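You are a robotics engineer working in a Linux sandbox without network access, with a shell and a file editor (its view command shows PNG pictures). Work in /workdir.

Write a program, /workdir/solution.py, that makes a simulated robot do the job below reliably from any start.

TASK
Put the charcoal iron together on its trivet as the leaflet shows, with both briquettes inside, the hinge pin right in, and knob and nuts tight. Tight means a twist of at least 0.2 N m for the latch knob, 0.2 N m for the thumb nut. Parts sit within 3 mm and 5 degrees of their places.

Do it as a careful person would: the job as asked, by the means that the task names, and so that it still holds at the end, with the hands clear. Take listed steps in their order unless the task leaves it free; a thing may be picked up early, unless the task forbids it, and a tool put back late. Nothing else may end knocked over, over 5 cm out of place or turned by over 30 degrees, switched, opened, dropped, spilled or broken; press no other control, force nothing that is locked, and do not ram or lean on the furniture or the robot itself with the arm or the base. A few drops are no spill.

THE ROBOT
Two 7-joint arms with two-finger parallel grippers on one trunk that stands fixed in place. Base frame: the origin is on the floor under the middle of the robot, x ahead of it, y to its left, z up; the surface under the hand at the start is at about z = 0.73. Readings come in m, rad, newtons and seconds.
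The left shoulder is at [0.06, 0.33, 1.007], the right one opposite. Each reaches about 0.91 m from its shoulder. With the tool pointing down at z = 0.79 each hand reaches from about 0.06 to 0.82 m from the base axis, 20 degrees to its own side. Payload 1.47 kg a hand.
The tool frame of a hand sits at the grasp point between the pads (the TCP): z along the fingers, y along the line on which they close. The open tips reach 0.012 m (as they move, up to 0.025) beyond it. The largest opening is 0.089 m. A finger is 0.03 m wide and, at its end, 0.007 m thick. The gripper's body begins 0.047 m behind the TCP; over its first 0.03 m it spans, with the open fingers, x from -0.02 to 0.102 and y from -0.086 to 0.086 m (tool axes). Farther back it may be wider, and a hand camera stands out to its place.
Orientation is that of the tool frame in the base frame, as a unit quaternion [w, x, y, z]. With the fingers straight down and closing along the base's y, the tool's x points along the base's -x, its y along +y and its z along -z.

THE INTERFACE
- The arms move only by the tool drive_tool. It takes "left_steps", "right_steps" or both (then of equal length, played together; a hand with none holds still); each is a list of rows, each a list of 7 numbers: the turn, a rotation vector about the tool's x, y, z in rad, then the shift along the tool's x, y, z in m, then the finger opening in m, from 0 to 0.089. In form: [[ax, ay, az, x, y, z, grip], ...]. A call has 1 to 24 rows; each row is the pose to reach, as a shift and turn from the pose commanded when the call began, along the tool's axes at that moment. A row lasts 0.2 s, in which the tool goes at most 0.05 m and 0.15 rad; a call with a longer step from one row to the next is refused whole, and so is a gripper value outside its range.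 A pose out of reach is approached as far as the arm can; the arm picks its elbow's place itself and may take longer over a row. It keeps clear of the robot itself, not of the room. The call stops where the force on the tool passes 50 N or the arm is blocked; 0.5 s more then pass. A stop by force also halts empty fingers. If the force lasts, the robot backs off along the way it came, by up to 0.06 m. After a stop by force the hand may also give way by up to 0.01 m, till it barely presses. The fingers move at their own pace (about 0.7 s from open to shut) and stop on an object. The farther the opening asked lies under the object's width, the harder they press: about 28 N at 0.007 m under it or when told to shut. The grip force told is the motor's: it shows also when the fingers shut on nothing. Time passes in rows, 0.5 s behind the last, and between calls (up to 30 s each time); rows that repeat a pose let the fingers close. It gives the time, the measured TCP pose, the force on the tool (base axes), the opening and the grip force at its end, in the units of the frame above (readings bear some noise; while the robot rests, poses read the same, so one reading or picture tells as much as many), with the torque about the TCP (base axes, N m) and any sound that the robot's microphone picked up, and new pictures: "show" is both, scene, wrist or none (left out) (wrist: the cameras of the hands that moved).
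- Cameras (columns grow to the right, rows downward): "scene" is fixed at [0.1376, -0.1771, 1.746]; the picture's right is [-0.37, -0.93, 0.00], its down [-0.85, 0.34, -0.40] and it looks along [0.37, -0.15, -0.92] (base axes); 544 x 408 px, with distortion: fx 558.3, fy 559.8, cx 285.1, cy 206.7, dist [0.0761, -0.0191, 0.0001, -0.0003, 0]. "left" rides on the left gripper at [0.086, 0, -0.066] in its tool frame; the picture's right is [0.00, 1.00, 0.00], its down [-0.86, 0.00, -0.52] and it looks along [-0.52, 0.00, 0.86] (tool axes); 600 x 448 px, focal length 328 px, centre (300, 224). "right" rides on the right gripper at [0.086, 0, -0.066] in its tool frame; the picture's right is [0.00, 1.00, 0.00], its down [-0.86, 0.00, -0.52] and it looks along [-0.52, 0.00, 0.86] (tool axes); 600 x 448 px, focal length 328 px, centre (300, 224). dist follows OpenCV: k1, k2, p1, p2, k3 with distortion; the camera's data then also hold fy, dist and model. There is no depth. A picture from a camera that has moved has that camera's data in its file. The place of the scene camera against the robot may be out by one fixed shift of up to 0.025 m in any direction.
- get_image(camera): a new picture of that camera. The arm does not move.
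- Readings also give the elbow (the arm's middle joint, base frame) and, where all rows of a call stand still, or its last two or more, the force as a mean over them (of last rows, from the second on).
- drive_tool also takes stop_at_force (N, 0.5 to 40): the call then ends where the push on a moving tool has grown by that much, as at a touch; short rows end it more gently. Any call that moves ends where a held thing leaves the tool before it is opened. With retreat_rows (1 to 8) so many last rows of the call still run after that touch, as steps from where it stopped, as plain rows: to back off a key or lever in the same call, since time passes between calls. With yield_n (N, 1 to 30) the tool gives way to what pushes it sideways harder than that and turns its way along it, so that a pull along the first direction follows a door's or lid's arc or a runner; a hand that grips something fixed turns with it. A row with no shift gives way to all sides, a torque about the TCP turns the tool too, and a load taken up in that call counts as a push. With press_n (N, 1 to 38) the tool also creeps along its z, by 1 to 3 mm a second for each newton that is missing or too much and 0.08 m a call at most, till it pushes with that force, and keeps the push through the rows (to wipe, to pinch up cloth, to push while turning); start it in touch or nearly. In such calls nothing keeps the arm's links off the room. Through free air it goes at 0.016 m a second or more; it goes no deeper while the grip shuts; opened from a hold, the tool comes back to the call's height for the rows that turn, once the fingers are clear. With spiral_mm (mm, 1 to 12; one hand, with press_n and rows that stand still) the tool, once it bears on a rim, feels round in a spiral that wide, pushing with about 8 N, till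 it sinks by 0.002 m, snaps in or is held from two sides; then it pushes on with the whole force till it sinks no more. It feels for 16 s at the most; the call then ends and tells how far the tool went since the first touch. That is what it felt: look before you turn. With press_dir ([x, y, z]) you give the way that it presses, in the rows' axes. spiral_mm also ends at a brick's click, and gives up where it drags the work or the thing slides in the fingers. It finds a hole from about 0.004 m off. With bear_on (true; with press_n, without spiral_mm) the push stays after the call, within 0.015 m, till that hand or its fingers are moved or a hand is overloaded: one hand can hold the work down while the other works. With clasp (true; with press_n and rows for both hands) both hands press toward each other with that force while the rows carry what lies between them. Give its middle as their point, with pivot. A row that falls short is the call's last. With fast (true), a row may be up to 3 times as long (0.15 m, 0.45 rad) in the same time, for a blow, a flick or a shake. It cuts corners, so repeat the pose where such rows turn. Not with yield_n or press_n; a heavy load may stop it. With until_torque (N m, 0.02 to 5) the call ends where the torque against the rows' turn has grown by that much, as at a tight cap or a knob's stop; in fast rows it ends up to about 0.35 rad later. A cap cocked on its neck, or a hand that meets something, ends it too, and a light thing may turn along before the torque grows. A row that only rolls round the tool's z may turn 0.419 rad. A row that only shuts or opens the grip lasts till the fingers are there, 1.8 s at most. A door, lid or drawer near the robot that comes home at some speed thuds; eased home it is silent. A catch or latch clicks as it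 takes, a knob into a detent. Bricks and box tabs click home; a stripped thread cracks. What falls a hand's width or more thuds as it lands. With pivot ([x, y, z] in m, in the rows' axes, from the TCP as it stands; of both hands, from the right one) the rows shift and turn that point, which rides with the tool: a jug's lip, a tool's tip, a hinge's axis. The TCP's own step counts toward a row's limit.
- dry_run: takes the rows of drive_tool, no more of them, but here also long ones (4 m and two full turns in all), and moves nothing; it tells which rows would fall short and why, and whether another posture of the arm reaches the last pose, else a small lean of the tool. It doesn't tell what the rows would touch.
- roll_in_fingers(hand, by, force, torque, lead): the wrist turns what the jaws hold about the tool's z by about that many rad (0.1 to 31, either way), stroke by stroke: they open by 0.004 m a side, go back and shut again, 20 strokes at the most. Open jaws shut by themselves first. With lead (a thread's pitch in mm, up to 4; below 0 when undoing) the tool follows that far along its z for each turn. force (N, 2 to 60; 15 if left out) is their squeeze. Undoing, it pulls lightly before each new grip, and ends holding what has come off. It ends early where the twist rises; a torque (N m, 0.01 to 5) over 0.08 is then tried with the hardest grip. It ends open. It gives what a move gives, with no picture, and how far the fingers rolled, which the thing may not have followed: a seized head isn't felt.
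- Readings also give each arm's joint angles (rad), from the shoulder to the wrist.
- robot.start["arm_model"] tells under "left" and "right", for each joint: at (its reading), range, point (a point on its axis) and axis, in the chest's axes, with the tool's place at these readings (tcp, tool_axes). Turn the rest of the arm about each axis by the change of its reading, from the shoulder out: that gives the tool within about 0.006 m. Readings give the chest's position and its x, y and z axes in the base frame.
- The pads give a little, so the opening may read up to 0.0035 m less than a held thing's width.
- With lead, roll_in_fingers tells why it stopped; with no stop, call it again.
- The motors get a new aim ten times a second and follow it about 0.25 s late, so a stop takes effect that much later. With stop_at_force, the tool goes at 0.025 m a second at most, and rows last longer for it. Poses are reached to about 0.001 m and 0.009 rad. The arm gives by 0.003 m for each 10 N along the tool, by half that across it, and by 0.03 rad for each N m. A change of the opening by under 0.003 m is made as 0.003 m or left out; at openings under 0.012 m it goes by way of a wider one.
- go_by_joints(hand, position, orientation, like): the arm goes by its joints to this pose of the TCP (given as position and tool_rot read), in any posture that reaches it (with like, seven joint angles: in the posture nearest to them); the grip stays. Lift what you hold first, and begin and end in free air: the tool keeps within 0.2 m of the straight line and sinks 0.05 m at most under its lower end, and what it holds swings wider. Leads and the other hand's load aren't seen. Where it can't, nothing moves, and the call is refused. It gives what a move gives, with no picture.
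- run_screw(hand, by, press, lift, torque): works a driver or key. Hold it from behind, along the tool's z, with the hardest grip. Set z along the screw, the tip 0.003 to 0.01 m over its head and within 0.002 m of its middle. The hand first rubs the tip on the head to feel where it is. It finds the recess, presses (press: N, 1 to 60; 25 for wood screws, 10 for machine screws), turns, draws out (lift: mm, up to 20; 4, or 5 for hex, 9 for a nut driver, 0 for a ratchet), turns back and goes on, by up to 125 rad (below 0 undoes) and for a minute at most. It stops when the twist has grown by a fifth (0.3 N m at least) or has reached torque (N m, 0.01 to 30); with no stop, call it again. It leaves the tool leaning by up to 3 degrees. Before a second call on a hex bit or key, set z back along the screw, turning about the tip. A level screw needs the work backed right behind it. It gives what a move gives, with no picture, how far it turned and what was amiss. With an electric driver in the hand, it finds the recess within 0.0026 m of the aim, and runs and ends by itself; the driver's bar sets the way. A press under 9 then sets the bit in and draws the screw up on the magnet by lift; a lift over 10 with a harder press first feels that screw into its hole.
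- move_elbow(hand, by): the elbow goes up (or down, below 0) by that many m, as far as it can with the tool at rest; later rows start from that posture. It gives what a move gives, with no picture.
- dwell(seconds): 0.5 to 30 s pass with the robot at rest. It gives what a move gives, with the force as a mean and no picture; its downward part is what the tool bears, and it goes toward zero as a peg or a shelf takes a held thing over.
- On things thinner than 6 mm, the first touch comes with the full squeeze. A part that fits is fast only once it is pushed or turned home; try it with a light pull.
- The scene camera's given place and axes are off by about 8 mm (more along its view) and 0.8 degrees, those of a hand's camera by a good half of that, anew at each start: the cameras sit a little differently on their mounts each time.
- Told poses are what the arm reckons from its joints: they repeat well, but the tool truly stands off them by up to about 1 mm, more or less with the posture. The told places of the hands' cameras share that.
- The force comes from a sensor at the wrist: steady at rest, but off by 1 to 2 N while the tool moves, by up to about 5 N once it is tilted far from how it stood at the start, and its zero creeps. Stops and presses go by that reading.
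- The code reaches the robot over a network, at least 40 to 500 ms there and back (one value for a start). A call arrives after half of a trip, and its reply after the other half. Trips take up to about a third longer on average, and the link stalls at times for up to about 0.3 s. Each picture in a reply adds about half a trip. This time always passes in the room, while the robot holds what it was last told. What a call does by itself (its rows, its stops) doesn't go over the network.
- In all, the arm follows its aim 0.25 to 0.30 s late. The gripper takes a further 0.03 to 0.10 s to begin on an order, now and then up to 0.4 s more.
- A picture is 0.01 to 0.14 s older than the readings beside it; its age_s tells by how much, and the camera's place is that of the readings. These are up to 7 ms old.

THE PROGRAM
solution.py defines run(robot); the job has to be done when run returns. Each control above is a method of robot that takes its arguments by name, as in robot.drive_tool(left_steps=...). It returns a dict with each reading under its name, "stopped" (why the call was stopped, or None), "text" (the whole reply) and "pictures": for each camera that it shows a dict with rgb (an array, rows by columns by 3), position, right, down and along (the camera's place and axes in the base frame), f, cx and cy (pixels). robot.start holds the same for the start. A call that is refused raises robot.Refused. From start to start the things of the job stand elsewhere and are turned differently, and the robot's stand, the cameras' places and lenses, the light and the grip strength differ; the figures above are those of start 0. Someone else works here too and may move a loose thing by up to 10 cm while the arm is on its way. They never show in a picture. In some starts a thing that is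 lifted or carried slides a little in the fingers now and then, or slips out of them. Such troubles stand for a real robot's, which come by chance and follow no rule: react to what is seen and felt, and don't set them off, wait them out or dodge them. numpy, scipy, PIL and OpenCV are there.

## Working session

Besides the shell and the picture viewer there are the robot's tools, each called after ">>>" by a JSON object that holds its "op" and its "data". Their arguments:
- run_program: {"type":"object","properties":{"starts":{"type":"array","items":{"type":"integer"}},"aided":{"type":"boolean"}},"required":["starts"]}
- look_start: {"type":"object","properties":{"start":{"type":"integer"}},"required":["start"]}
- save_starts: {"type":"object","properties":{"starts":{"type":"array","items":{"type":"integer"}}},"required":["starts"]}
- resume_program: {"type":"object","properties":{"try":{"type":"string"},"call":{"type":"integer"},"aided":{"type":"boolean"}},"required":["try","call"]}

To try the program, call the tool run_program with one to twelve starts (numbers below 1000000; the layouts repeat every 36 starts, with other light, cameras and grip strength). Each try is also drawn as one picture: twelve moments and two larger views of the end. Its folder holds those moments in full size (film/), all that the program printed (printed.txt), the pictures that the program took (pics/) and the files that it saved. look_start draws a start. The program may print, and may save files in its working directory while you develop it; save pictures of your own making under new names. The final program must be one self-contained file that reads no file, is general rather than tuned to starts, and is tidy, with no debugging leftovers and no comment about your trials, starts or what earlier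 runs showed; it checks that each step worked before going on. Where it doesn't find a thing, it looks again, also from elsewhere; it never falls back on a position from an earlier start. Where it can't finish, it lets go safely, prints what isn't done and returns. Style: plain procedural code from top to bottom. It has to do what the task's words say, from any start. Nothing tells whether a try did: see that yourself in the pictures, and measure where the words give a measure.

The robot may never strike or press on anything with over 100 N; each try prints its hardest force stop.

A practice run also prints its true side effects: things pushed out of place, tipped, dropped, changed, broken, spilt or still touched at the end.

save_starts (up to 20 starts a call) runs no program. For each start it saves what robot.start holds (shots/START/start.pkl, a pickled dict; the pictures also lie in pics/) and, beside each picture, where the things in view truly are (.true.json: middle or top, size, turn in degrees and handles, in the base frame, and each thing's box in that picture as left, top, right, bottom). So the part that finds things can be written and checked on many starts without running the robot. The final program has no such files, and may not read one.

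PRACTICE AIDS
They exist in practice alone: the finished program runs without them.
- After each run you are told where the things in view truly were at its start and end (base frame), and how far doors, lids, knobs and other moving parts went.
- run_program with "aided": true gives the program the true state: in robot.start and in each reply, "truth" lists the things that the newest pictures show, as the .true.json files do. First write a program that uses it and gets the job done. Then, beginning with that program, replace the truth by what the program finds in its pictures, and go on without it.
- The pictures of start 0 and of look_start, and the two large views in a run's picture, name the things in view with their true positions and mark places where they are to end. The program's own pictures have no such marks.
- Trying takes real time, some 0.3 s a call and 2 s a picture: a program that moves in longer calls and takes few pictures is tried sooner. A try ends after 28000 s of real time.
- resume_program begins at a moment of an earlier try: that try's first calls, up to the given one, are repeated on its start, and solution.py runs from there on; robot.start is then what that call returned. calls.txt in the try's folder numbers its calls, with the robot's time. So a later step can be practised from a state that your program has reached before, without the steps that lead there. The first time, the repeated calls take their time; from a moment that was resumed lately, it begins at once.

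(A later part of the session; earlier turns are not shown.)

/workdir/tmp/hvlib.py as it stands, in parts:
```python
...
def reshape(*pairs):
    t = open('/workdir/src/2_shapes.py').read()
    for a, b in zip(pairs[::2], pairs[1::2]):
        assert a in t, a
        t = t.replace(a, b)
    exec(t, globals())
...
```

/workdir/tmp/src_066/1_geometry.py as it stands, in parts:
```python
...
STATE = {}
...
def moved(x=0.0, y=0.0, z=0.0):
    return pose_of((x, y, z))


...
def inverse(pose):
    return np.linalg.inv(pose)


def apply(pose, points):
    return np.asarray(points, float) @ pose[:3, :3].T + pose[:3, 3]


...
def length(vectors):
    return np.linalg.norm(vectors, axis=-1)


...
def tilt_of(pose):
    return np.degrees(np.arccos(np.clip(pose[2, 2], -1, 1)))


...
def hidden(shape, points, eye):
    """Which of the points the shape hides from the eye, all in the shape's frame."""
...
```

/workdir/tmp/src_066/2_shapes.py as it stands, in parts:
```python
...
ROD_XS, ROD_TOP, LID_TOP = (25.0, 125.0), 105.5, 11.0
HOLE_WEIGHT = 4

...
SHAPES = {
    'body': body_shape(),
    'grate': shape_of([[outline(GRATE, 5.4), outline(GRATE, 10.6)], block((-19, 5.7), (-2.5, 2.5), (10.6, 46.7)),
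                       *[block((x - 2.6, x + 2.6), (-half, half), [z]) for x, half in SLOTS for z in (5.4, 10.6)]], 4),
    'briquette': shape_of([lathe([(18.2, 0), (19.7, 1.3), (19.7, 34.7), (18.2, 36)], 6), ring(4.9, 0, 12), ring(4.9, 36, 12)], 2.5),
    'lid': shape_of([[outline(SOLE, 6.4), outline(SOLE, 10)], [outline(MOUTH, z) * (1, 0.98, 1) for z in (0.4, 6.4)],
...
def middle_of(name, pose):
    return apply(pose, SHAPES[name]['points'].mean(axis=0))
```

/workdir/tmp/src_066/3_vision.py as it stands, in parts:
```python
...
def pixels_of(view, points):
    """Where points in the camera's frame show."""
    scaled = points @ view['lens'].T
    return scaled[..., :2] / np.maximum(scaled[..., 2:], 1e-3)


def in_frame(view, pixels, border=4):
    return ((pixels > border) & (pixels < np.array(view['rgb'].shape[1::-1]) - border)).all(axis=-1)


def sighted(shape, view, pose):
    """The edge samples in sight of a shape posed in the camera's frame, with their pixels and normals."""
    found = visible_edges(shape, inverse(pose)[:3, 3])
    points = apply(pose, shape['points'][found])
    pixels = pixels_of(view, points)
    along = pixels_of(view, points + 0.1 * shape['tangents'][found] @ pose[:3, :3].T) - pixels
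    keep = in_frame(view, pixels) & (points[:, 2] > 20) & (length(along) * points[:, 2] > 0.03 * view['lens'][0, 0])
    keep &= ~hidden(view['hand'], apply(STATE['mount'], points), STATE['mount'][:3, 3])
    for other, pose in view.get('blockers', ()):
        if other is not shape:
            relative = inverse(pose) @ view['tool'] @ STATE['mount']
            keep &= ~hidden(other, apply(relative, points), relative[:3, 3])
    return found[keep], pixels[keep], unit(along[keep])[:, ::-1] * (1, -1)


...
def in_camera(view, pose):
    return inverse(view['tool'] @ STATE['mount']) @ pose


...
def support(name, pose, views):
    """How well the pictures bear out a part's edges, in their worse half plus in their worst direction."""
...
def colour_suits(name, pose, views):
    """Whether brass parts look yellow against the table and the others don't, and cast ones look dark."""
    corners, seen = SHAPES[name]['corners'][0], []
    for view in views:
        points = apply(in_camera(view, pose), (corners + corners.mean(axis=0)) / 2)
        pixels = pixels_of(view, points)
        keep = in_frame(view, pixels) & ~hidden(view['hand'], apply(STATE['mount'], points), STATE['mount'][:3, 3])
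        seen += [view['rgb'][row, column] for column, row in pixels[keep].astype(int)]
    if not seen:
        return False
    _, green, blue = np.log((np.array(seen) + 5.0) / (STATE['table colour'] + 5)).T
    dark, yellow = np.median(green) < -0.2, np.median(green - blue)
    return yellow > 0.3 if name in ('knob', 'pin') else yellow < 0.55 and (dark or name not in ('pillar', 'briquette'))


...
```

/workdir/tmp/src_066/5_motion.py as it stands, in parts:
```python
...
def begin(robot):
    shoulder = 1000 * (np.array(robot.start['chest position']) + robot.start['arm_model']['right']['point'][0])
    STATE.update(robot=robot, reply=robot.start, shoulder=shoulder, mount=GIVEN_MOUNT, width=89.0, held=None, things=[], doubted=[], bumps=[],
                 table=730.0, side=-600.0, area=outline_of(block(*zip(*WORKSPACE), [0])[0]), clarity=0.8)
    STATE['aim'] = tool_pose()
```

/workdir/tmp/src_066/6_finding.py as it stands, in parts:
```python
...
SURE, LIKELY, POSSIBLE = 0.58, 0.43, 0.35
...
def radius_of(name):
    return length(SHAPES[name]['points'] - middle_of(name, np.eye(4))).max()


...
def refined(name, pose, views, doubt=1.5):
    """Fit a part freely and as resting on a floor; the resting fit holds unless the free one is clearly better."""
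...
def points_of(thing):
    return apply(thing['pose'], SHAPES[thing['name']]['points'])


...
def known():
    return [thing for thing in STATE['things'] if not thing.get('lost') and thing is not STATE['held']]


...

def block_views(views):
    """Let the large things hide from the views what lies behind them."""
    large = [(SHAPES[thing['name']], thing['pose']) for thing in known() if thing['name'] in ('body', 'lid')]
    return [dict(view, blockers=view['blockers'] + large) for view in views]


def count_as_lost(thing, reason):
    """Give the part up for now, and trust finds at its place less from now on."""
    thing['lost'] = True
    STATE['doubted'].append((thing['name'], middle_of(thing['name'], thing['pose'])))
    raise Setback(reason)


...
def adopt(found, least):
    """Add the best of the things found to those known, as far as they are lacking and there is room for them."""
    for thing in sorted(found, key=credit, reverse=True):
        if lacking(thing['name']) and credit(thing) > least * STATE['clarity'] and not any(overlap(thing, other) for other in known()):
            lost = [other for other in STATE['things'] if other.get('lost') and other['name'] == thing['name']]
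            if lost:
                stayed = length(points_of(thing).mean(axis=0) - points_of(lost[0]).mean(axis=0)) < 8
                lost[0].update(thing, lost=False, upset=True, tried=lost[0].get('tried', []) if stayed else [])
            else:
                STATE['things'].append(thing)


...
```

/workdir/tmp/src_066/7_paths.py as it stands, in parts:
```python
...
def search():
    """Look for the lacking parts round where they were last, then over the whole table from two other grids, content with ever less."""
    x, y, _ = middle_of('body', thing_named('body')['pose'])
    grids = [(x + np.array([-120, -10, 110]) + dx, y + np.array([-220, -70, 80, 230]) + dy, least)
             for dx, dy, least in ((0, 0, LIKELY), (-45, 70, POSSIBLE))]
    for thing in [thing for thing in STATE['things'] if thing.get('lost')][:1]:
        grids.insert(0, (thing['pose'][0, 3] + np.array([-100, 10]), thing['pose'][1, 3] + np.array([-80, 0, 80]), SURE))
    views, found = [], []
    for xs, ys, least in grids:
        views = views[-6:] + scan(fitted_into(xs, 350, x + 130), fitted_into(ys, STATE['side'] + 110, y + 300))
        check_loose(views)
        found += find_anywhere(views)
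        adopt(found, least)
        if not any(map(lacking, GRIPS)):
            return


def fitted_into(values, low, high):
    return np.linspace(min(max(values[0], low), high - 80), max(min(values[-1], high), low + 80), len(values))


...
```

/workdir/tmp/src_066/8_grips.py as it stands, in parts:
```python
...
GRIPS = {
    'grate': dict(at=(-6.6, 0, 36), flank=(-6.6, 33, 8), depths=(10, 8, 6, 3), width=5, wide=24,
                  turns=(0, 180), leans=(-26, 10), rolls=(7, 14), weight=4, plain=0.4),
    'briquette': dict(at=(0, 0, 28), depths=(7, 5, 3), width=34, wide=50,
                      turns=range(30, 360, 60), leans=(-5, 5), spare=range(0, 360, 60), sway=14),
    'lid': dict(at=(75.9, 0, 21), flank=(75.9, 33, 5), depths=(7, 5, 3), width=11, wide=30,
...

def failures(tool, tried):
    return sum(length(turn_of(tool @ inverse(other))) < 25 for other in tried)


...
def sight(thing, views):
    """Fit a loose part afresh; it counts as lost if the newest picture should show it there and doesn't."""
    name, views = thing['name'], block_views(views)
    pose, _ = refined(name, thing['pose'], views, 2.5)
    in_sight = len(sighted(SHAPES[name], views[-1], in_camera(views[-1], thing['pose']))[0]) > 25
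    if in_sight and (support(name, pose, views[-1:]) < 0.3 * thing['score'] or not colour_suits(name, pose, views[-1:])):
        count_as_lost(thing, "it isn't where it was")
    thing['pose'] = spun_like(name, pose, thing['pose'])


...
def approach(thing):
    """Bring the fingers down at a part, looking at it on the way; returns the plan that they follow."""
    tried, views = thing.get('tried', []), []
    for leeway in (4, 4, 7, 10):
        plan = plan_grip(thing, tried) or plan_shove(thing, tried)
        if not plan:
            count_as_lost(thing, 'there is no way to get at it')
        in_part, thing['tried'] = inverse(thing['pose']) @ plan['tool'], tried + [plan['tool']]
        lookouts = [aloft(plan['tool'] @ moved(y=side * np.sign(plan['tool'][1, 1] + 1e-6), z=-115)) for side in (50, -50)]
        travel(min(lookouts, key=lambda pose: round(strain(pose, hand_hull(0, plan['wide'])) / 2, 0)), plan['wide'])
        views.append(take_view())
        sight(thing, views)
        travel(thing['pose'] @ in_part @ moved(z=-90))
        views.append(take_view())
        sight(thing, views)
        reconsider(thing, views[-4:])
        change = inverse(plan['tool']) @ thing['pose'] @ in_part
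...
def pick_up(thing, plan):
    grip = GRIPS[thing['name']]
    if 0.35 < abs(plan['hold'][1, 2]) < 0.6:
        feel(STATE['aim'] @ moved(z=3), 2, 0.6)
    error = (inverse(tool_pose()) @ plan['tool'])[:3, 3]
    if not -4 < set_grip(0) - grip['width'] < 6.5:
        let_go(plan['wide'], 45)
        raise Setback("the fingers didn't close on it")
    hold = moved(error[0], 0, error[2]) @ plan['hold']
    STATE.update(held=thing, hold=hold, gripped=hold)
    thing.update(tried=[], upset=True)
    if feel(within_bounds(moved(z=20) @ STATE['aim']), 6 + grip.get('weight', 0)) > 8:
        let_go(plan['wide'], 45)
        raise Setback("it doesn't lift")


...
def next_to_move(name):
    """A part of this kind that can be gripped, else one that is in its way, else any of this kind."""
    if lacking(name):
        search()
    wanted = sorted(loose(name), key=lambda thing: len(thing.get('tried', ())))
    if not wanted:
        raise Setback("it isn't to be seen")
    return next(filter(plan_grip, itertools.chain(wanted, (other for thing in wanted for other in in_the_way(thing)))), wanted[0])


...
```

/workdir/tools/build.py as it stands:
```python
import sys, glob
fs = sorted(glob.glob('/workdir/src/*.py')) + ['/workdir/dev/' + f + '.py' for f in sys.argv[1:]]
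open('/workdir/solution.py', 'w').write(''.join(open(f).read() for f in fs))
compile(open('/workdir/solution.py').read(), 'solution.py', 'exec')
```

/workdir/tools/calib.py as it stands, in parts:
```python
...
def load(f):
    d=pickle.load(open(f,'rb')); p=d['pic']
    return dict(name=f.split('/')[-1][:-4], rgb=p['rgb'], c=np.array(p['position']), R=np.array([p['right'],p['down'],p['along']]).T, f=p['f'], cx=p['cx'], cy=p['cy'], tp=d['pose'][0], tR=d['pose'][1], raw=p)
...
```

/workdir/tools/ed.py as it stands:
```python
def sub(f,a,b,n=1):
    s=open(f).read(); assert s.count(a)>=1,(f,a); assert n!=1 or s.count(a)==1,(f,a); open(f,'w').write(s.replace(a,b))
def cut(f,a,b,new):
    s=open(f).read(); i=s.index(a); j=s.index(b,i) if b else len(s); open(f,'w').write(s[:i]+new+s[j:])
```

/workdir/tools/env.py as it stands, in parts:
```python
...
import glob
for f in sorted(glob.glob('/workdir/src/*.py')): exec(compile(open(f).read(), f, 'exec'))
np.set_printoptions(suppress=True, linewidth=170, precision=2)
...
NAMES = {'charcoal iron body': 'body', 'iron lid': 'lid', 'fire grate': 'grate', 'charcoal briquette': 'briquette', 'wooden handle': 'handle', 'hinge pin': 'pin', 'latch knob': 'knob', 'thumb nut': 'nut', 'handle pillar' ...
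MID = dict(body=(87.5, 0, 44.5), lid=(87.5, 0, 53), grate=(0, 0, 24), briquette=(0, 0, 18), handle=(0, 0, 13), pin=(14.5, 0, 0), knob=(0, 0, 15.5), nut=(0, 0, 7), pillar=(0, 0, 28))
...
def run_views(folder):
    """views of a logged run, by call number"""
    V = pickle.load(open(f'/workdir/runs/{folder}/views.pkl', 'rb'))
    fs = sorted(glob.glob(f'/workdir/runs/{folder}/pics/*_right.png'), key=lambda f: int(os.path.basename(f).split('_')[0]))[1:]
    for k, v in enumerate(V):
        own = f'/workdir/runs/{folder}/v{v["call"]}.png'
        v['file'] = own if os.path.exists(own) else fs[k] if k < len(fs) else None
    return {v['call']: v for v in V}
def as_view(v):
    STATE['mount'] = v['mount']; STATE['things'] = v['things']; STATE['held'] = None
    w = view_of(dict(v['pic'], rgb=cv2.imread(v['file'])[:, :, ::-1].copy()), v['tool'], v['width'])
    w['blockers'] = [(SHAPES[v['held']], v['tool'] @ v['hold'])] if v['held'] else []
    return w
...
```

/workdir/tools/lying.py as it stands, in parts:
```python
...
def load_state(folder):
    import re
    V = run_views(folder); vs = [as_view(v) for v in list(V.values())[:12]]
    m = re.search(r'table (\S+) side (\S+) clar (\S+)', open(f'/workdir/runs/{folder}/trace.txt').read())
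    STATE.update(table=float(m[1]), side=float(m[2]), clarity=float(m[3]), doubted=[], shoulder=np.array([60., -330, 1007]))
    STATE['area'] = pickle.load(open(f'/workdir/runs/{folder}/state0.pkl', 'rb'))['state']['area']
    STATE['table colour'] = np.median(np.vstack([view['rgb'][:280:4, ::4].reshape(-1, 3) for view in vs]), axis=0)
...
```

```bash
cd /workdir && python3 - <<'E'
import sys; sys.path.insert(0,'tools')
from ed import *
f='src/3_vision.py'
sub(f,'''def sighted(shape, view, pose):''','''def unobstructed(shape, view, points):
    """Which of a shape's points, given in the camera's frame, lie in the picture with neither the hand nor another thing before them."""
    keep = in_frame(view, pixels_of(view, points)) & ~hidden(view['hand'], apply(STATE['mount'], points), STATE['mount'][:3, 3])
    for other, pose in view.get('blockers', ()):
        if other is not shape:
            relative = inverse(pose) @ view['tool'] @ STATE['mount']
            keep &= ~hidden(other, apply(relative, points), relative[:3, 3])
    return keep


def sighted(shape, view, pose):''')
cut(f,"    keep = in_frame(view, pixels) & (points[:, 2] > 20)","    return found[keep]","    keep = unobstructed(shape, view, points) & (points[:, 2] > 20) & (length(along) * points[:, 2] > 0.03 * view['lens'][0, 0])\n")
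E
cat > tmp/sightcmp.py <<'E'
exec(open('/workdir/tools/lying.py').read())
import copy
def col(name, pose, views, mode):
    sh=SHAPES[name]; seen=[]
    pieces = sh['corners'][:1] if mode<2 else sh['corners']
    spots=np.vstack([(c+c.mean(axis=0))/2 for c in pieces])
    for view in views:
        points=apply(in_camera(view,pose),spots)
        keep=unobstructed(sh, view if mode else dict(view,blockers=()), points)
        seen+=[view['rgb'][r,c] for c,r in pixels_of(view,points)[keep].astype(int)]
    if not seen: return np.nan,np.nan
    _,g,b=np.log((np.array(seen)+5.0)/(STATE['table colour']+5)).T
    return np.median(g),np.median(g-b)
def allblock(views,thing):
    o=[(SHAPES[t['name']],t['pose']) for t in known() if t is not thing and t['name'] not in ('board','trivet')]
    return [dict(v,blockers=v['blockers']+o) for v in views]
folders=sorted(os.path.basename(f) for f in glob.glob('/workdir/runs/03[2-9]_start*')+glob.glob('/workdir/runs/0[4-9]?_start*') if os.path.exists(f+'/views.pkl') and os.path.exists(f+'/state0.pkl') and not f.endswith(('035_start42','034_start2')))
out=[]; rng=np.random.default_rng(1)
for folder in folders[int(sys.argv[1])::2]:
    try: load_state(folder)
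    except Exception as e: print(folder,'skip',e); continue
    V=run_views(folder)
    for c,v in V.items():
        if 'approach' not in v['stack'] or not v['file']: continue
        w=as_view(v)
        cands=[t for t in known() if t['name'] in GRIPS and not t.get('placed')]
        if not cands: continue
        def off(t):
            p=apply(inverse(v['tool']),apply(t['pose'],GRIPS[t['name']]['at'])); return np.hypot(p[0],max(abs(p[1])-50,0))+0.1*abs(p[1])
        t=min(cands,key=off); n=t['name']
        if v['truth']:
            there=any(NAMES.get(u['name'])==n and length(1000*np.array(u['centre'])-apply(t['pose'],MID[n]))<6 for u in v['truth'])
        else: there=None
        a=rng.uniform(0,6.28); d=rng.uniform(25,70)+radius_of(n)*0.5
        for kind,pose0 in ((there,t['pose']),('fake',moved(d*np.cos(a),d*np.sin(a))@t['pose'])):
            if kind=='fake' and rng.random()<0.6: continue
            rec=dict(folder=folder,call=c,name=n,kind=kind,score=t['score'],tilt=tilt_of(t['pose']))
            for tag,ws in (('old',block_views([w])),('new',allblock([w],t))):
                pose,_=refined(n,pose0,ws,2.5)
                rec[tag]=dict(n=len(sighted(SHAPES[n],ws[0],in_camera(ws[0],pose0))[0]),s=support(n,pose,ws),c=[col(n,pose,ws,m) for m in (0,1,2)],d=length(middle_of(n,pose)-middle_of(n,pose0)))
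            out.append(rec)
    print(folder,len(out),flush=True)
    pickle.dump(out,open('/workdir/tmp/sc%s.pkl'%sys.argv[1],'wb'))
E
export OMP_NUM_THREADS=1 OPENBLAS_NUM_THREADS=1
(timeout 560 python3 tmp/sightcmp.py 0 > tmp/sc0.out 2>&1 &) ; timeout 560 python3 tmp/sightcmp.py 1 > tmp/sc1.out 2>&1; tail -3 tmp/sc0.out tmp/sc1.out
```

```text
tail: option used in invalid context -- 3
```

```bash
cd /workdir && sleep 20; tail -n 3 tmp/sc0.out; tail -n 3 tmp/sc1.out; pgrep -f sightcmp; cat > tmp/sc_an.py <<'E'
import pickle,numpy as np,collections
R=pickle.load(open('/workdir/tmp/sc0.pkl','rb'))+pickle.load(open('/workdir/tmp/sc1.pkl','rb'))
def suits(n,c,none):
    g,y=c
    if np.isnan(g): return none
    return y>0.3 if n in('knob','pin') else y<0.55 and (g<-0.2 or n not in('pillar','briquette'))
def lost(r,tag,m,none):
    e=r[tag]; return e['n']>25 and (e['s']<0.3*r['score'] or not suits(r['name'],e['c'][m],none))
print(collections.Counter(r['kind'] for r in R))
for tag,m,none in(('old',0,False),('new',1,True),('new',2,True),('new',2,False)):
    print(tag,m,none,{str(k):(sum(lost(r,tag,m,none) for r in R if r['kind']==k),sum(r['kind']==k for r in R)) for k in(True,None,False,'fake')})
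for r in R:
    if r['kind'] in(True,None) and (lost(r,'old',0,False) or lost(r,'new',2,False)):
        print(r['folder'],r['call'],r['name'],r['kind'],'t%.0f sc%.2f'%(r['tilt'],r['score']),'old',lost(r,'old',0,False),r['old']['n'],'%.2f'%r['old']['s'],np.round(r['old']['c'][0],2),'new',lost(r,'new',2,False),r['new']['n'],'%.2f'%r['new']['s'],np.round(r['new']['c'][2],2))
for n in('grate','briquette','lid','pin','knob','pillar','handle','nut'):
    for tag,m in(('old',0),('new',2)):
        c=np.array([r[tag]['c'][m] for r in R if r['name']==n and r['kind'] is True and r[tag]['n']>25]); c=c[~np.isnan(c[:,0])]
        print(n,tag,len(c),'g',np.percentile(c[:,0],[0,2,50,98,100]).round(2),'y',np.percentile(c[:,1],[0,2,50,98,100]).round(2))
E
python3 tmp/sc_an.py
```

```text
043_start57 245
045_start25 290
068_start740 343
043_start55 239
043_start59 292
051_start728 348
Counter({True: 246, None: 241, 'fake': 199, False: 5})
old 0 False {'True': (2, 246), 'None': (np.int64(3), 241), 'False': (np.int64(3), 5), 'fake': (np.int64(199), 199)}
new 1 True {'True': (0, 246), 'None': (np.int64(3), 241), 'False': (np.int64(3), 5), 'fake': (np.int64(198), 199)}
new 2 True {'True': (23, 246), 'None': (np.int64(23), 241), 'False': (np.int64(3), 5), 'fake': (np.int64(198), 199)}
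new 2 False {'True': (23, 246), 'None': (np.int64(23), 241), 'False': (np.int64(3), 5), 'fake': (np.int64(198), 199)}
042_start18 188 pin None t0 sc0.80 old False 211 0.82 [0.08 0.89] new True 211 0.82 [0.08 0.15]
042_start18 190 pin None t0 sc0.80 old False 202 0.90 [0.32 0.75] new True 202 0.90 [0.24 0.08]
042_start18 192 pin None t0 sc0.80 old False 207 1.25 [0.44 0.73] new True 207 1.25 [0.35 0.04]
042_start20 191 pin None t0 sc0.78 old False 201 0.98 [0.2  0.76] new True 201 0.98 [0.19 0.13]
042_start20 193 pin None t0 sc0.78 old False 201 1.09 [0.16 0.79] new True 201 1.09 [0.14 0.16]
042_start22 156 pin None t0 sc0.71 old False 213 0.83 [0.04 0.93] new True 213 0.83 [0.05 0.13]
042_start22 158 pin None t0 sc0.71 old False 201 1.00 [0.23 0.78] new True 201 1.00 [0.23 0.06]
042_start22 160 pin None t0 sc0.71 old False 201 1.10 [0.09 0.76] new True 201 1.10 [0.05 0.05]
042_start22 416 handle None t0 sc1.00 old True 235 0.04 [-0.64  0.08] new True 235 0.04 [-0.09 -0.01]
043_start54 186 pin True t0 sc0.59 old False 211 0.65 [0.1  0.88] new True 211 0.65 [0.14 0.04]
043_start54 188 pin True t0 sc0.59 old False 202 0.70 [0.27 0.78] new True 202 0.70 [0.23 0.06]
043_start54 190 pin True t0 sc0.59 old False 208 0.88 [0.4  0.74] new True 208 0.88 [0.28 0.04]
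043_start57 152 pin True t0 sc0.76 old False 213 0.82 [0.17 0.84] new True 213 0.82 [0.2  0.05]
043_start57 154 pin True t0 sc0.76 old False 202 1.04 [0.41 0.72] new True 202 1.04 [0.32 0.02]
043_start57 156 pin True t0 sc0.76 old False 213 1.08 [0.48 0.67] new True 213 1.08 [0.28 0.09]
043_start57 172 pin True t0 sc0.76 old False 211 0.69 [0.13 0.92] new True 211 0.69 [0.22 0.06]
043_start57 175 pin True t0 sc0.76 old False 201 0.98 [0.26 0.75] new True 201 0.98 [ 0.28 -0.07]
043_start57 177 pin True t0 sc0.76 old False 207 1.18 [0.18 0.75] new True 207 1.18 [ 0.2  -0.07]
045_start25 155 pin True t0 sc0.63 old False 212 0.82 [0.1  0.86] new True 212 0.82 [0.15 0.01]
045_start25 157 pin True t0 sc0.63 old False 202 0.99 [0.24 0.78] new True 202 0.99 [0.24 0.06]
045_start25 159 pin True t0 sc0.63 old False 208 1.18 [0.26 0.76] new True 208 1.18 [0.17 0.09]
068_start740 182 pin True t0 sc0.73 old False 201 0.97 [0.29 0.74] new True 201 0.97 [0.28 0.02]
068_start740 184 pin True t0 sc0.73 old False 213 1.03 [0.2  0.75] new True 213 1.03 [0.16 0.1 ]
068_start740 421 pillar True t90 sc0.65 old True 120 0.20 [-0.67  0.55] new False 81 0.49 [-0.64  0.14]
068_start740 547 pillar True t90 sc0.62 old True 120 0.31 [-0.75  0.6 ] new False 79 0.47 [-0.68  0.15]
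042_start19 184 pin None t0 sc0.71 old False 207 0.86 [-0.13  1.02] new True 207 0.86 [0.05 0.03]
042_start19 186 pin None t0 sc0.71 old False 201 1.04 [0.24 0.72] new True 201 1.04 [0.21 0.07]
042_start19 188 pin None t0 sc0.71 old False 201 1.15 [0.19 0.75] new True 201 1.15 [0.19 0.03]
042_start21 159 pin None t0 sc0.63 old False 213 0.64 [0.24 0.89] new True 213 0.64 [0.22 0.1 ]
042_start21 161 pin None t0 sc0.63 old False 201 0.68 [0.35 0.76] new True 201 0.68 [0.16 0.1 ]
042_start21 163 pin None t0 sc0.63 old False 213 0.83 [0.47 0.72] new True 213 0.83 [0.31 0.01]
042_start21 179 pin None t0 sc0.63 old False 213 0.60 [-0.02  0.98] new True 213 0.60 [ 0.06 -0.03]
042_start21 182 pin None t0 sc0.63 old False 201 0.73 [0.26 0.74] new True 201 0.73 [ 0.28 -0.08]
042_start21 184 pin None t0 sc0.63 old False 207 0.86 [0.18 0.78] new True 207 0.86 [ 0.19 -0.03]
042_start21 693 nut None t0 sc0.81 old True 131 0.03 [-0.3   0.07] new True 131 0.03 [-0.3   0.07]
042_start23 161 pin None t0 sc0.74 old False 213 0.83 [-0.01  0.92] new True 213 0.83 [ 0.27 -0.05]
042_start23 163 pin None t0 sc0.74 old False 201 0.94 [0.23 0.76] new True 201 0.94 [ 0.24 -0.02]
042_start23 165 pin None t0 sc0.74 old False 201 1.11 [0.28 0.72] new True 201 1.11 [0.26 0.05]
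042_start23 641 nut None t0 sc0.67 old True 131 0.03 [0.31 0.06] new True 131 0.03 [0.32 0.06]
043_start55 191 pin True t0 sc0.72 old False 212 1.01 [-0.09  0.96] new True 212 1.01 [0.07 0.08]
043_start55 193 pin True t0 sc0.72 old False 201 1.15 [0.28 0.73] new True 201 1.15 [0.23 0.11]
043_start55 195 pin True t0 sc0.72 old False 213 1.33 [0.22 0.73] new True 213 1.33 [0.22 0.06]
043_start59 240 pin True t0 sc0.80 old False 207 0.93 [0.01 0.99] new True 207 0.93 [0.2  0.12]
043_start59 242 pin True t0 sc0.80 old False 207 1.03 [0.21 0.77] new True 207 1.03 [0.19 0.14]
043_start59 244 pin True t0 sc0.80 old False 201 1.18 [0.08 0.81] new True 201 1.18 [0.08 0.16]
051_start728 156 pin True t0 sc0.59 old False 211 0.77 [0.1  0.92] new True 211 0.77 [0.18 0.03]
051_start728 158 pin True t0 sc0.59 old False 202 0.97 [0.27 0.76] new True 202 0.97 [0.18 0.09]
051_start728 160 pin True t0 sc0.59 old False 207 1.14 [0.34 0.74] new True 207 1.14 [0.3  0.07]
grate old 27 g [-0.93 -0.91 -0.48 -0.11 -0.09] y [-0.22 -0.22 -0.16 -0.05 -0.04]
grate new 27 g [-0.99 -0.99 -0.52 -0.13 -0.12] y [-0.22 -0.22 -0.14 -0.06 -0.05]
briquette old 42 g [-2.11 -1.97 -1.23 -0.76 -0.53] y [-0.14 -0.14 -0.01  0.46  0.49]
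briquette new 42 g [-1.29 -1.25 -0.83 -0.57 -0.52] y [-0.16 -0.15 -0.12 -0.04 -0.03]
lid old 21 g [-0.81 -0.79 -0.45 -0.25 -0.24] y [-0.21 -0.21 -0.14  0.    0.  ]
lid new 21 g [-0.68 -0.67 -0.52 -0.4  -0.4 ] y [-0.17 -0.17 -0.11 -0.06 -0.05]
pin old 23 g [-0.09 -0.04  0.22  0.45  0.48] y [0.67 0.69 0.76 0.98 0.99]
pin new 23 g [0.07 0.07 0.2  0.32 0.32] y [-0.07 -0.07  0.06  0.15  0.16]
knob old 44 g [-0.62 -0.58 -0.29  0.19  0.57] y [0.7  0.74 1.13 1.54 1.55]
knob new 44 g [-0.5  -0.48 -0.2   0.23  0.24] y [0.72 0.72 1.   1.36 1.39]
pillar old 39 g [-1.38 -1.29 -0.98 -0.68 -0.67] y [-0.05 -0.05  0.04  0.57  0.6 ]
pillar new 39 g [-1.12 -1.1  -0.91 -0.64 -0.64] y [-0.07 -0.06 -0.    0.14  0.15]
handle old 15 g [-1.07 -1.05 -0.88 -0.59 -0.58] y [0.12 0.13 0.22 0.36 0.37]
handle new 15 g [-0.87 -0.86 -0.69 -0.51 -0.5 ] y [-0.13 -0.13  0.18  0.31  0.32]
nut old 35 g [-0.2  -0.12  0.61  0.86  0.91] y [-0.24 -0.24 -0.19  0.21  0.21]
nut new 35 g [-0.19 -0.12  0.61  0.86  0.91] y [-0.24 -0.24 -0.19  0.21  0.22]
```

```bash
cd /workdir && python3 - <<'E'
import sys; sys.path.insert(0,'tools')
from ed import *
f='src/3_vision.py'
cut(f,"    corners, seen = SHAPES[name]['corners'][0], []","    if not seen:",'''    pieces, seen = SHAPES[name]['corners'][:PIN_HEAD_PIECES if name == 'pin' else None], []
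    for view in views:
        points = apply(in_camera(view, pose), np.vstack([(corners + corners.mean(axis=0)) / 2 for corners in pieces]))
        seen += [view['rgb'][row, column] for column, row in pixels_of(view, points[unobstructed(SHAPES[name], view, points)]).astype(int)]
''')
sub('src/2_shapes.py','HOLE_WEIGHT = 4','HOLE_WEIGHT, PIN_HEAD_PIECES = 4, 3')
f='src/6_finding.py'
cut(f,'def block_views(views):','def count_as_lost','''def block_views(views, kinds=('body', 'lid')):
    """Let the things of these kinds, at least the large ones, hide from the views what lies behind them."""
    blockers = [(SHAPES[thing['name']], thing['pose']) for thing in known() if thing['name'] in kinds]
    return [dict(view, blockers=view['blockers'] + blockers) for view in views]


''')
sub('src/8_grips.py',"name, views = thing['name'], block_views(views)","name, views = thing['name'], block_views(views, ('body', *GRIPS))",2)
E
sed -i "s#glob.glob('/workdir/src/\*.py')#glob.glob(__import__('os').environ.get('SRC','/workdir/src')+'/*.py')#" tools/env.py; cat tools/rf.sh tools/st.sh tools/stock.py; tail -n 30 tmp/rf.out; for d in runs/03[1-9]_* runs/04[0-3]_*; do [ -f $d/views.pkl ] && echo -n "$(basename $d):$(ls $d/pics 2>/dev/null| wc -l) "; done
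```

```text
export OMP_NUM_THREADS=1 OPENBLAS_NUM_THREADS=1; (python3 tools/refind.py 0 $1 > tmp/o1 2>&1 & python3 tools/refind.py 1 $1 > tmp/o2 2>&1; wait); cat tmp/o1 tmp/o2
export OMP_NUM_THREADS=1 OPENBLAS_NUM_THREADS=1; (python3 tools/stock.py 0 1 2 3 4 5 > tmp/o1 2>&1 & python3 tools/stock.py 6 7 8 9 10 11 > tmp/o2 2>&1; wait); cat tmp/o1 tmp/o2
exec(open('/workdir/tools/env.py').read())
for s in map(int,sys.argv[1:]):
    L=load(s); T=truths(L); STATE.update(mount=GIVEN_MOUNT,things=[],doubted=[],held=None,table=730.0,clarity=0.8,area=outline_of(block(*zip(*WORKSPACE), [0])[0])); V=[mkview(e,0) for e in L[:12]]
    t0=time.process_time(); find_mount(V); find_body(V); calibrate_mount(V+[mkview(e,0) for e in L[12:15]],known(),()); take_stock(V); out=[]
    for t in STATE['things']:
        n=t['name']
        if n not in MID: continue
        tr=[u for k,ts in T.items() if NAMES.get(k)==n for u in ts]
        u=min(tr,key=lambda u:length(np.array(u['centre'])*1000-apply(t['pose'],MID[n]))); d=length(np.array(u['centre'])*1000-apply(t['pose'],MID[n]))
        out.append(f"{n[:3]} {t['score']:.2f}"+(f"!{d:.0f}" if d>2.5 else '')+(f"/t{tilt_of(t['pose']):.0f}({u['tilt']})" if tilt_of(t['pose'])>0.5 or (u['tilt'] and n!='pin') else ''))
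    print(s,len(STATE['things']),f"tab {STATE['table']:.1f} side {STATE['side']-T['charcoal iron body'][0]['centre'][1]*1000:.0f} {time.process_time()-t0:.0f}s",' '.join(out),flush=True)
    pickle.dump({k:STATE[k] for k in ('things','table','side','area','mount','table colour','clarity')},open(f'/workdir/tmp/stock{s}.pkl','wb'))
032_start1 411 0 6 pillar tilt 0 in 6 ok s0.59 d1 t0 23s
033_start10 80 0 6 knob tilt 90 in 6 ok s0.45 d2 t90 14s
033_start10 291 0 6 briquette tilt 90 in 6 WRONG s0.92 d65 t0 16s
033_start10 432 0 6 pillar tilt 90 in 6 ok s0.44 d1 t88 13s
033_start10 432 0 18 pillar tilt 90 in 10 ok s0.47 d1 t89 18s
033_start10 432 12 30 pillar tilt 90 in 13 ok s0.48 d1 t89 17s
033_start5 271 0 6 knob tilt 123 in 6 ok s0.58 d2 t124 15s
033_start5 421 0 6 knob tilt 90 in 6 WRONG s0.36 d6 t0 17s
033_start5 421 0 18 knob tilt 90 in 15 MISS  51s
033_start5 421 12 30 knob tilt 90 in 15 MISS  45s
033_start5 604 0 6 knob tilt 121 in 6 ok s0.46 d2 t122 23s
033_start5 845 0 6 nut tilt 90 in 6 ok s0.47 d4 t83 17s
033_start5 857 0 6 nut tilt 90 in 4 WRONG s0.49 d198 t0 12s
033_start5 870 0 18 nut tilt 90 in 13 ok s0.39 d4 t50 17s
036_start45 604 0 6 knob tilt 90 in 6 MISS  49s
036_start45 604 0 18 knob tilt 90 in 12 ok s0.52 d1 t89 59s
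{'ok': 39, 'WRONG': 3, 'MISS': 3}
031_start11 154 0 6 lid tilt 116 in 6 MISS  104s
031_start5 50 0 6 grate tilt 122 in 6 MISS  88s
031_start5 50 0 18 grate tilt 122 in 18 MISS  150s
031_start5 50 12 30 grate tilt 122 in 16 MISS  140s
033_start9 230 0 6 pillar tilt 90 in 4 ok s0.56 d0 t90 15s
036_start42 400 0 6 pillar tilt 0 in 2 WRONG s0.40 d17 t78 20s
036_start46 113 0 6 nut tilt 0 in 2 WRONG s1.25 d316 t11 2s
036_start46 310 0 6 pillar tilt 90 in 6 ok s0.42 d1 t89 12s
036_start46 327 0 18 pillar tilt 90 in 7 ok s0.55 d1 t89 18s
{'ok': 43, 'MISS': 4, 'WRONG': 2}
031_start1:0 031_start11:0 031_start3:0 031_start5:0 031_start6:0 031_start7:0 032_start1:0 032_start11:0 032_start3:0 032_start4:0 032_start6:0 032_start8:0 033_start10:0 033_start2:0 033_start5:0 033_start9:0 035_start38:0 035_start4:0 035_start41:0 035_start42:0 036_start42:0 036_start45:0 036_start46:0 037_start37:0 037_start39:0 037_start42:0 037_start43:0 037_start44:0 038_start36:0 038_start37:0 038_start4:0 038_start42:0 038_start43:0 038_start46:0 039_start37:0 039_start40:0 039_start42:0 039_start43:0 040_start12:0 040_start13:0 040_start14:0 040_start15:0 040_start16:0 040_start17:0 041_start36:0 041_start37:0 041_start52:0 041_start53:0 042_start18:236 042_start19:244 042_start20:230 042_start21:264 042_start22:200 042_start23:204 043_start54:208 043_start55:274 043_start57:192 043_start59:222 
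```

```bash
cd /workdir && head -n 3 tmp/sc0.out | cut -c1-150; ls runs/033_start5 | head -20 | tr '\n' ' '; ls runs/*/v*.png 2>/dev/null | wc -l; for d in runs/0[4-6]*_start*; do n=$(ls $d/pics 2>/dev/null| wc -l); [ $n -gt 0 ] && echo -n "$(basename $d):$n "; done; ls runs/022_start0
```

```text
[ WARN:0@0.349] global loadsave.cpp:275 findDecoder imread_(''): can't open/read file: check file path/integrity
[ WARN:0@0.374] global loadsave.cpp:275 findDecoder imread_(''): can't open/read file: check file path/integrity
[ WARN:0@0.395] global loadsave.cpp:275 findDecoder imread_(''): can't open/read file: check file path/integrity
calls.txt film.png moves.txt printed.txt solution.py trace.txt views.pkl 0
042_start18:236 042_start19:244 042_start20:230 042_start21:264 042_start22:200 042_start23:204 043_start54:208 043_start55:274 043_start57:192 043_start59:222 044_start24:200 044_start25:252 044_start26:240 044_start27:182 044_start28:244 044_start29:226 045_start25:140 046_start25:2 047_start30:208 047_start31:196 047_start32:224 047_start33:182 047_start34:210 047_start35:212 048_start32:4 049_start720:202 049_start721:194 049_start722:230 049_start723:202 049_start724:190 049_start725:230 050_start726:472 050_start727:188 050_start728:226 050_start729:214 050_start730:206 050_start731:226 051_start728:192 052_start728:6 053_start728:4 054_start728:4 055_start728:4 056_start728:4 057_start728:4 058_start728:4 059_start728:4 060_start728:4 061_start728:4 062_start728:4 063_start728:4 064_start728:4 065_start728:4 066_start732:238 066_start733:210 066_start734:214 066_start735:182 066_start736:292 066_start737:220 067_start738:232 067_start739:182 067_start740:700 067_start741:258 067_start742:226 067_start743:182 068_start740:718 calls.txt
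film.png
log.pkl
printed.txt
solution.py
```

```bash
cd /workdir && (SRC=/workdir/tmp/src_066 sh tools/st.sh > tmp/st_old.txt; sh tools/st.sh > tmp/st_new.txt; cut -c1-200 tmp/st_old.txt; echo; cut -c1-200 tmp/st_new.txt)
```

```text
0 14 tab 729.0 side -360 31s bod 0.94 han 0.89 gra 0.89 pin 0.53 lid 0.51 nut 0.98 nut 0.95 pil 0.84 bri 0.80 bri 0.79 pil 0.78 kno 0.74
1 14 tab 729.4 side -360 29s bod 1.01 gra 0.98 han 0.96 pin 0.70 lid 0.56 nut 0.97 nut 0.96 pil 0.95 kno 0.90 pil 0.88 bri 0.85 bri 0.77
2 14 tab 728.6 side -360 30s bod 1.00 han 1.05 gra 0.96 pin 0.71 lid 0.57 pil 1.01 nut 0.95 nut 0.94 pil 0.89 bri 0.88 bri 0.81 kno 0.78
3 14 tab 728.5 side -361 29s bod 1.17 gra 1.15 han 1.11 lid 0.65 pin 0.70 nut 1.16 nut 1.05 pil 1.05 pil 1.02 bri 0.95 bri 0.94 kno 0.93
4 14 tab 728.7 side -361 28s bod 1.07 han 1.15 gra 1.10 lid 0.66 pin 0.76 nut 1.10 pil 1.07 nut 1.06 pil 1.03 bri 0.98 bri 0.96 kno 0.68/t8(9)
5 14 tab 729.1 side -361 26s bod 1.10 han 1.15 gra 0.98 lid 0.62 pin 0.92 pil 1.18 pil 1.12 nut 1.11 nut 1.09 bri 0.92 bri 0.92 kno 0.91
6 14 tab 729.0 side -360 37s bod 1.12 han 1.12 gra 1.06 lid 0.70 pin 0.69 pil 1.08 pil 1.04 nut 0.93 bri 0.88 bri 0.87 kno 0.85 nut 0.95/t52(49)
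7 14 tab 729.6 side -360 26s bod 1.05 gra 1.07 han 1.04 lid 0.65 pin 0.80 pil 1.05 pil 1.02 bri 0.97 bri 0.90 kno 0.88 nut 0.83 nut 0.79
8 14 tab 728.5 side -360 30s bod 1.05 han 1.02 gra 0.99 pin 0.67 lid 0.56 nut 1.19/t14(14) nut 1.17 pil 1.05 pil 0.97 bri 0.86 bri 0.84 kno 0.83
9 14 tab 728.5 side -362 30s bod 0.89 gra 0.98 han 0.97 pin 0.61 lid 0.49 nut 0.93 nut 0.90 pil 0.86 bri 0.82 bri 0.81 pil 0.79 kno 0.60
10 14 tab 728.5 side -362 27s bod 0.94 gra 1.00 han 0.99 lid 0.58 pin 0.71 nut 1.39 bri 0.91 pil 0.87 bri 0.87 pil 0.80 nut 0.79 kno 0.65
11 14 tab 728.9 side -361 29s bod 0.70 gra 0.73 han 0.73 pin 0.55 lid 0.39 pil 0.90 nut 0.80!3/t11(0) pil 0.78 nut 0.76 bri 0.71 kno 0.68 bri 0.64

0 14 tab 729.0 side -360 31s bod 0.94 han 0.89 gra 0.89 pin 0.53 lid 0.51 nut 0.98 nut 0.95 pil 0.84 bri 0.80 bri 0.79 pil 0.78 kno 0.74
1 14 tab 729.4 side -360 31s bod 1.01 gra 0.98 han 0.96 pin 0.70 lid 0.56 nut 0.97 nut 0.96 pil 0.95 kno 0.90 pil 0.88 bri 0.85 bri 0.77
2 14 tab 728.6 side -360 29s bod 1.00 han 1.05 gra 0.96 pin 0.71 lid 0.57 pil 1.01 nut 0.95 nut 0.94 pil 0.89 bri 0.88 bri 0.81 kno 0.78
3 14 tab 728.5 side -361 29s bod 1.17 gra 1.15 han 1.11 lid 0.65 pin 0.70 nut 1.16 nut 1.05 pil 1.05 pil 1.02 bri 0.95 bri 0.94 kno 0.93
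4 14 tab 728.7 side -361 29s bod 1.07 han 1.15 gra 1.10 lid 0.66 pin 0.76 nut 1.10 pil 1.07 nut 1.06 pil 1.03 bri 0.98 bri 0.96 kno 0.68/t8(9)
5 14 tab 729.1 side -361 27s bod 1.10 han 1.15 gra 0.98 lid 0.62 pin 0.92 pil 1.18 pil 1.12 nut 1.11 nut 1.09 bri 0.92 bri 0.92 kno 0.91
6 14 tab 729.0 side -360 37s bod 1.12 han 1.12 gra 1.06 lid 0.70 pin 0.69 pil 1.08 pil 1.04 nut 0.93 bri 0.88 bri 0.87 kno 0.85 nut 0.95/t52(49)
7 14 tab 729.6 side -360 28s bod 1.05 gra 1.07 han 1.04 lid 0.65 pin 0.80 pil 1.05 pil 1.02 bri 0.97 bri 0.90 kno 0.88 nut 0.83 nut 0.79
8 14 tab 728.5 side -360 29s bod 1.05 han 1.02 gra 0.99 pin 0.67 lid 0.56 nut 1.19/t14(14) nut 1.17 pil 1.05 pil 0.97 bri 0.86 bri 0.84 kno 0.83
9 14 tab 728.5 side -362 31s bod 0.89 gra 0.98 han 0.97 pin 0.61 lid 0.49 nut 0.93 nut 0.90 pil 0.86 bri 0.82 bri 0.81 pil 0.79 kno 0.60
10 14 tab 728.5 side -362 28s bod 0.94 gra 1.00 han 0.99 lid 0.58 pin 0.71 nut 1.39 bri 0.91 pil 0.87 bri 0.87 pil 0.80 nut 0.79 kno 0.65
11 14 tab 728.9 side -361 30s bod 0.70 gra 0.73 han 0.73 pin 0.55 lid 0.39 pil 0.90 nut 0.80!3/t11(0) pil 0.78 nut 0.76 bri 0.71 kno 0.68 bri 0.64
```

```bash
cd /workdir && python3 - <<'E'
import sys; sys.path.insert(0,'tools')
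from ed import *
f='src/6_finding.py'
cut(f,"                stayed = length(points_of(thing)","            else:\n                STATE['things'].append(thing)","                lost[0].update(thing, lost=False, upset=True)\n")
f='src/8_grips.py'
sub(f,'''def failures(tool, tried):''','''def tried_on(thing):
    """The tool poses that have been tried on a part where it lies now."""
    return [tool for spot, tool in STATE['tried'] if length(spot - middle_of(thing['name'], thing['pose'])) < 8]


def failures(tool, tried):''')
sub(f,'''    tried, views = thing.get('tried', []), []
''','''    earlier, tried, views = STATE['tried'], tried_on(thing), []
''')
sub(f,'''        in_part, thing['tried'] = inverse(thing['pose']) @ plan['tool'], tried + [plan['tool']]
''','''        in_part = inverse(thing['pose']) @ plan['tool']
        STATE['tried'] = earlier + [(middle_of(thing['name'], thing['pose']), plan['tool'])]
''')
sub(f,'''    STATE.update(held=thing, hold=hold, gripped=hold)
    thing.update(tried=[], upset=True)
''','''    STATE.update(held=thing, hold=hold, gripped=hold, tried=[])
    thing['upset'] = True
''')
sub(f,"key=lambda thing: len(thing.get('tried', ())))","key=lambda thing: len(tried_on(thing)))")
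sub('src/5_motion.py',"""held=None, things=[], doubted=[], bumps=[],
                 table=730.0,""","""held=None, things=[],
                 doubted=[], tried=[], bumps=[], table=730.0,""")
f='src/7_paths.py'
sub(f,'''    """Look for the lacking parts round where they were last, then over the whole table from two other grids, content with ever less."""
''','''    """Look for the lacking parts round where they were last, then over the whole table from two other grids, content with ever less.

    If they are nowhere else, the places that were doubted get another chance.
    """
''')
sub(f,'''        if not any(map(lacking, GRIPS)):
            return


def fitted_into''','''        if not any(map(lacking, GRIPS)):
            return
    STATE['doubted'] = []
    adopt(found, LIKELY)


def fitted_into''')
E
grep -n "tried" src/*.py | cut -c1-170; sed -n '/^def begin/,$p' src/5_motion.py
```

```text
src/4_search.py:63:    best, which, tried = np.zeros((height, width), np.float32), np.zeros((height, width), int), []
src/4_search.py:72:            which[score > best] = len(tried)
src/4_search.py:74:            tried.append(turned(z=turn) @ rest)
src/4_search.py:80:        found.append(moved(*(volume['low'] + volume['cell'] * np.array([i, j]))) @ tried[which[j, i]])
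src/5_motion.py:149:                 doubted=[], tried=[], bumps=[], table=730.0, side=-600.0, area=outline_of(block(*zip(*WORKSPACE), [0])[0]), clarity=0.8)
src/8_grips.py:66:def tried_on(thing):
src/8_grips.py:67:    """The tool poses that have been tried on a part where it lies now."""
src/8_grips.py:68:    return [tool for spot, tool in STATE['tried'] if length(spot - middle_of(thing['name'], thing['pose'])) < 8]
src/8_grips.py:71:def failures(tool, tried):
src/8_grips.py:72:    return sum(length(turn_of(tool @ inverse(other))) < 25 for other in tried)
src/8_grips.py:75:def grip_options(thing, tried):
src/8_grips.py:89:                awkward = 0.06 * abs(lean) + 0.2 * abs(roll + skew) + 4 * failures(frame, tried)
src/8_grips.py:103:def plan_grip(thing, tried=(), ignored=()):
src/8_grips.py:110:    return cheapest([(cost + extra, dict(tool=tool, wide=wide, hold=hold)) for cost, tool, hold in grip_options(thing, tried)
src/8_grips.py:140:def plan_shove(thing, tried):
src/8_grips.py:160:                awkward = 0.04 * (abs(lean) + abs(roll)) + 0.1 * abs(aside) + 4 * failures(tool, tried)
src/8_grips.py:190:    earlier, tried, views = STATE['tried'], tried_on(thing), []
src/8_grips.py:192:        plan = plan_grip(thing, tried) or plan_shove(thing, tried)
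src/8_grips.py:196:        STATE['tried'] = earlier + [(middle_of(thing['name'], thing['pose']), plan['tool'])]
src/8_grips.py:240:    STATE.update(held=thing, hold=hold, gripped=hold, tried=[])
src/8_grips.py:318:    wanted = sorted(loose(name), key=lambda thing: len(tried_on(thing)))
src/9_job.py:67:    Wherever it catches, a spiral of offsets is tried round a middle that gives way to what pushes from the side.
def begin(robot):
    shoulder = 1000 * (np.array(robot.start['chest position']) + robot.start['arm_model']['right']['point'][0])
    STATE.update(robot=robot, reply=robot.start, shoulder=shoulder, mount=GIVEN_MOUNT, width=89.0, held=None, things=[],
                 doubted=[], tried=[], bumps=[], table=730.0, side=-600.0, area=outline_of(block(*zip(*WORKSPACE), [0])[0]), clarity=0.8)
    STATE['aim'] = tool_pose()
```

```bash
cd /workdir && python3 tools/build.py log
```

```text
(no output)
```

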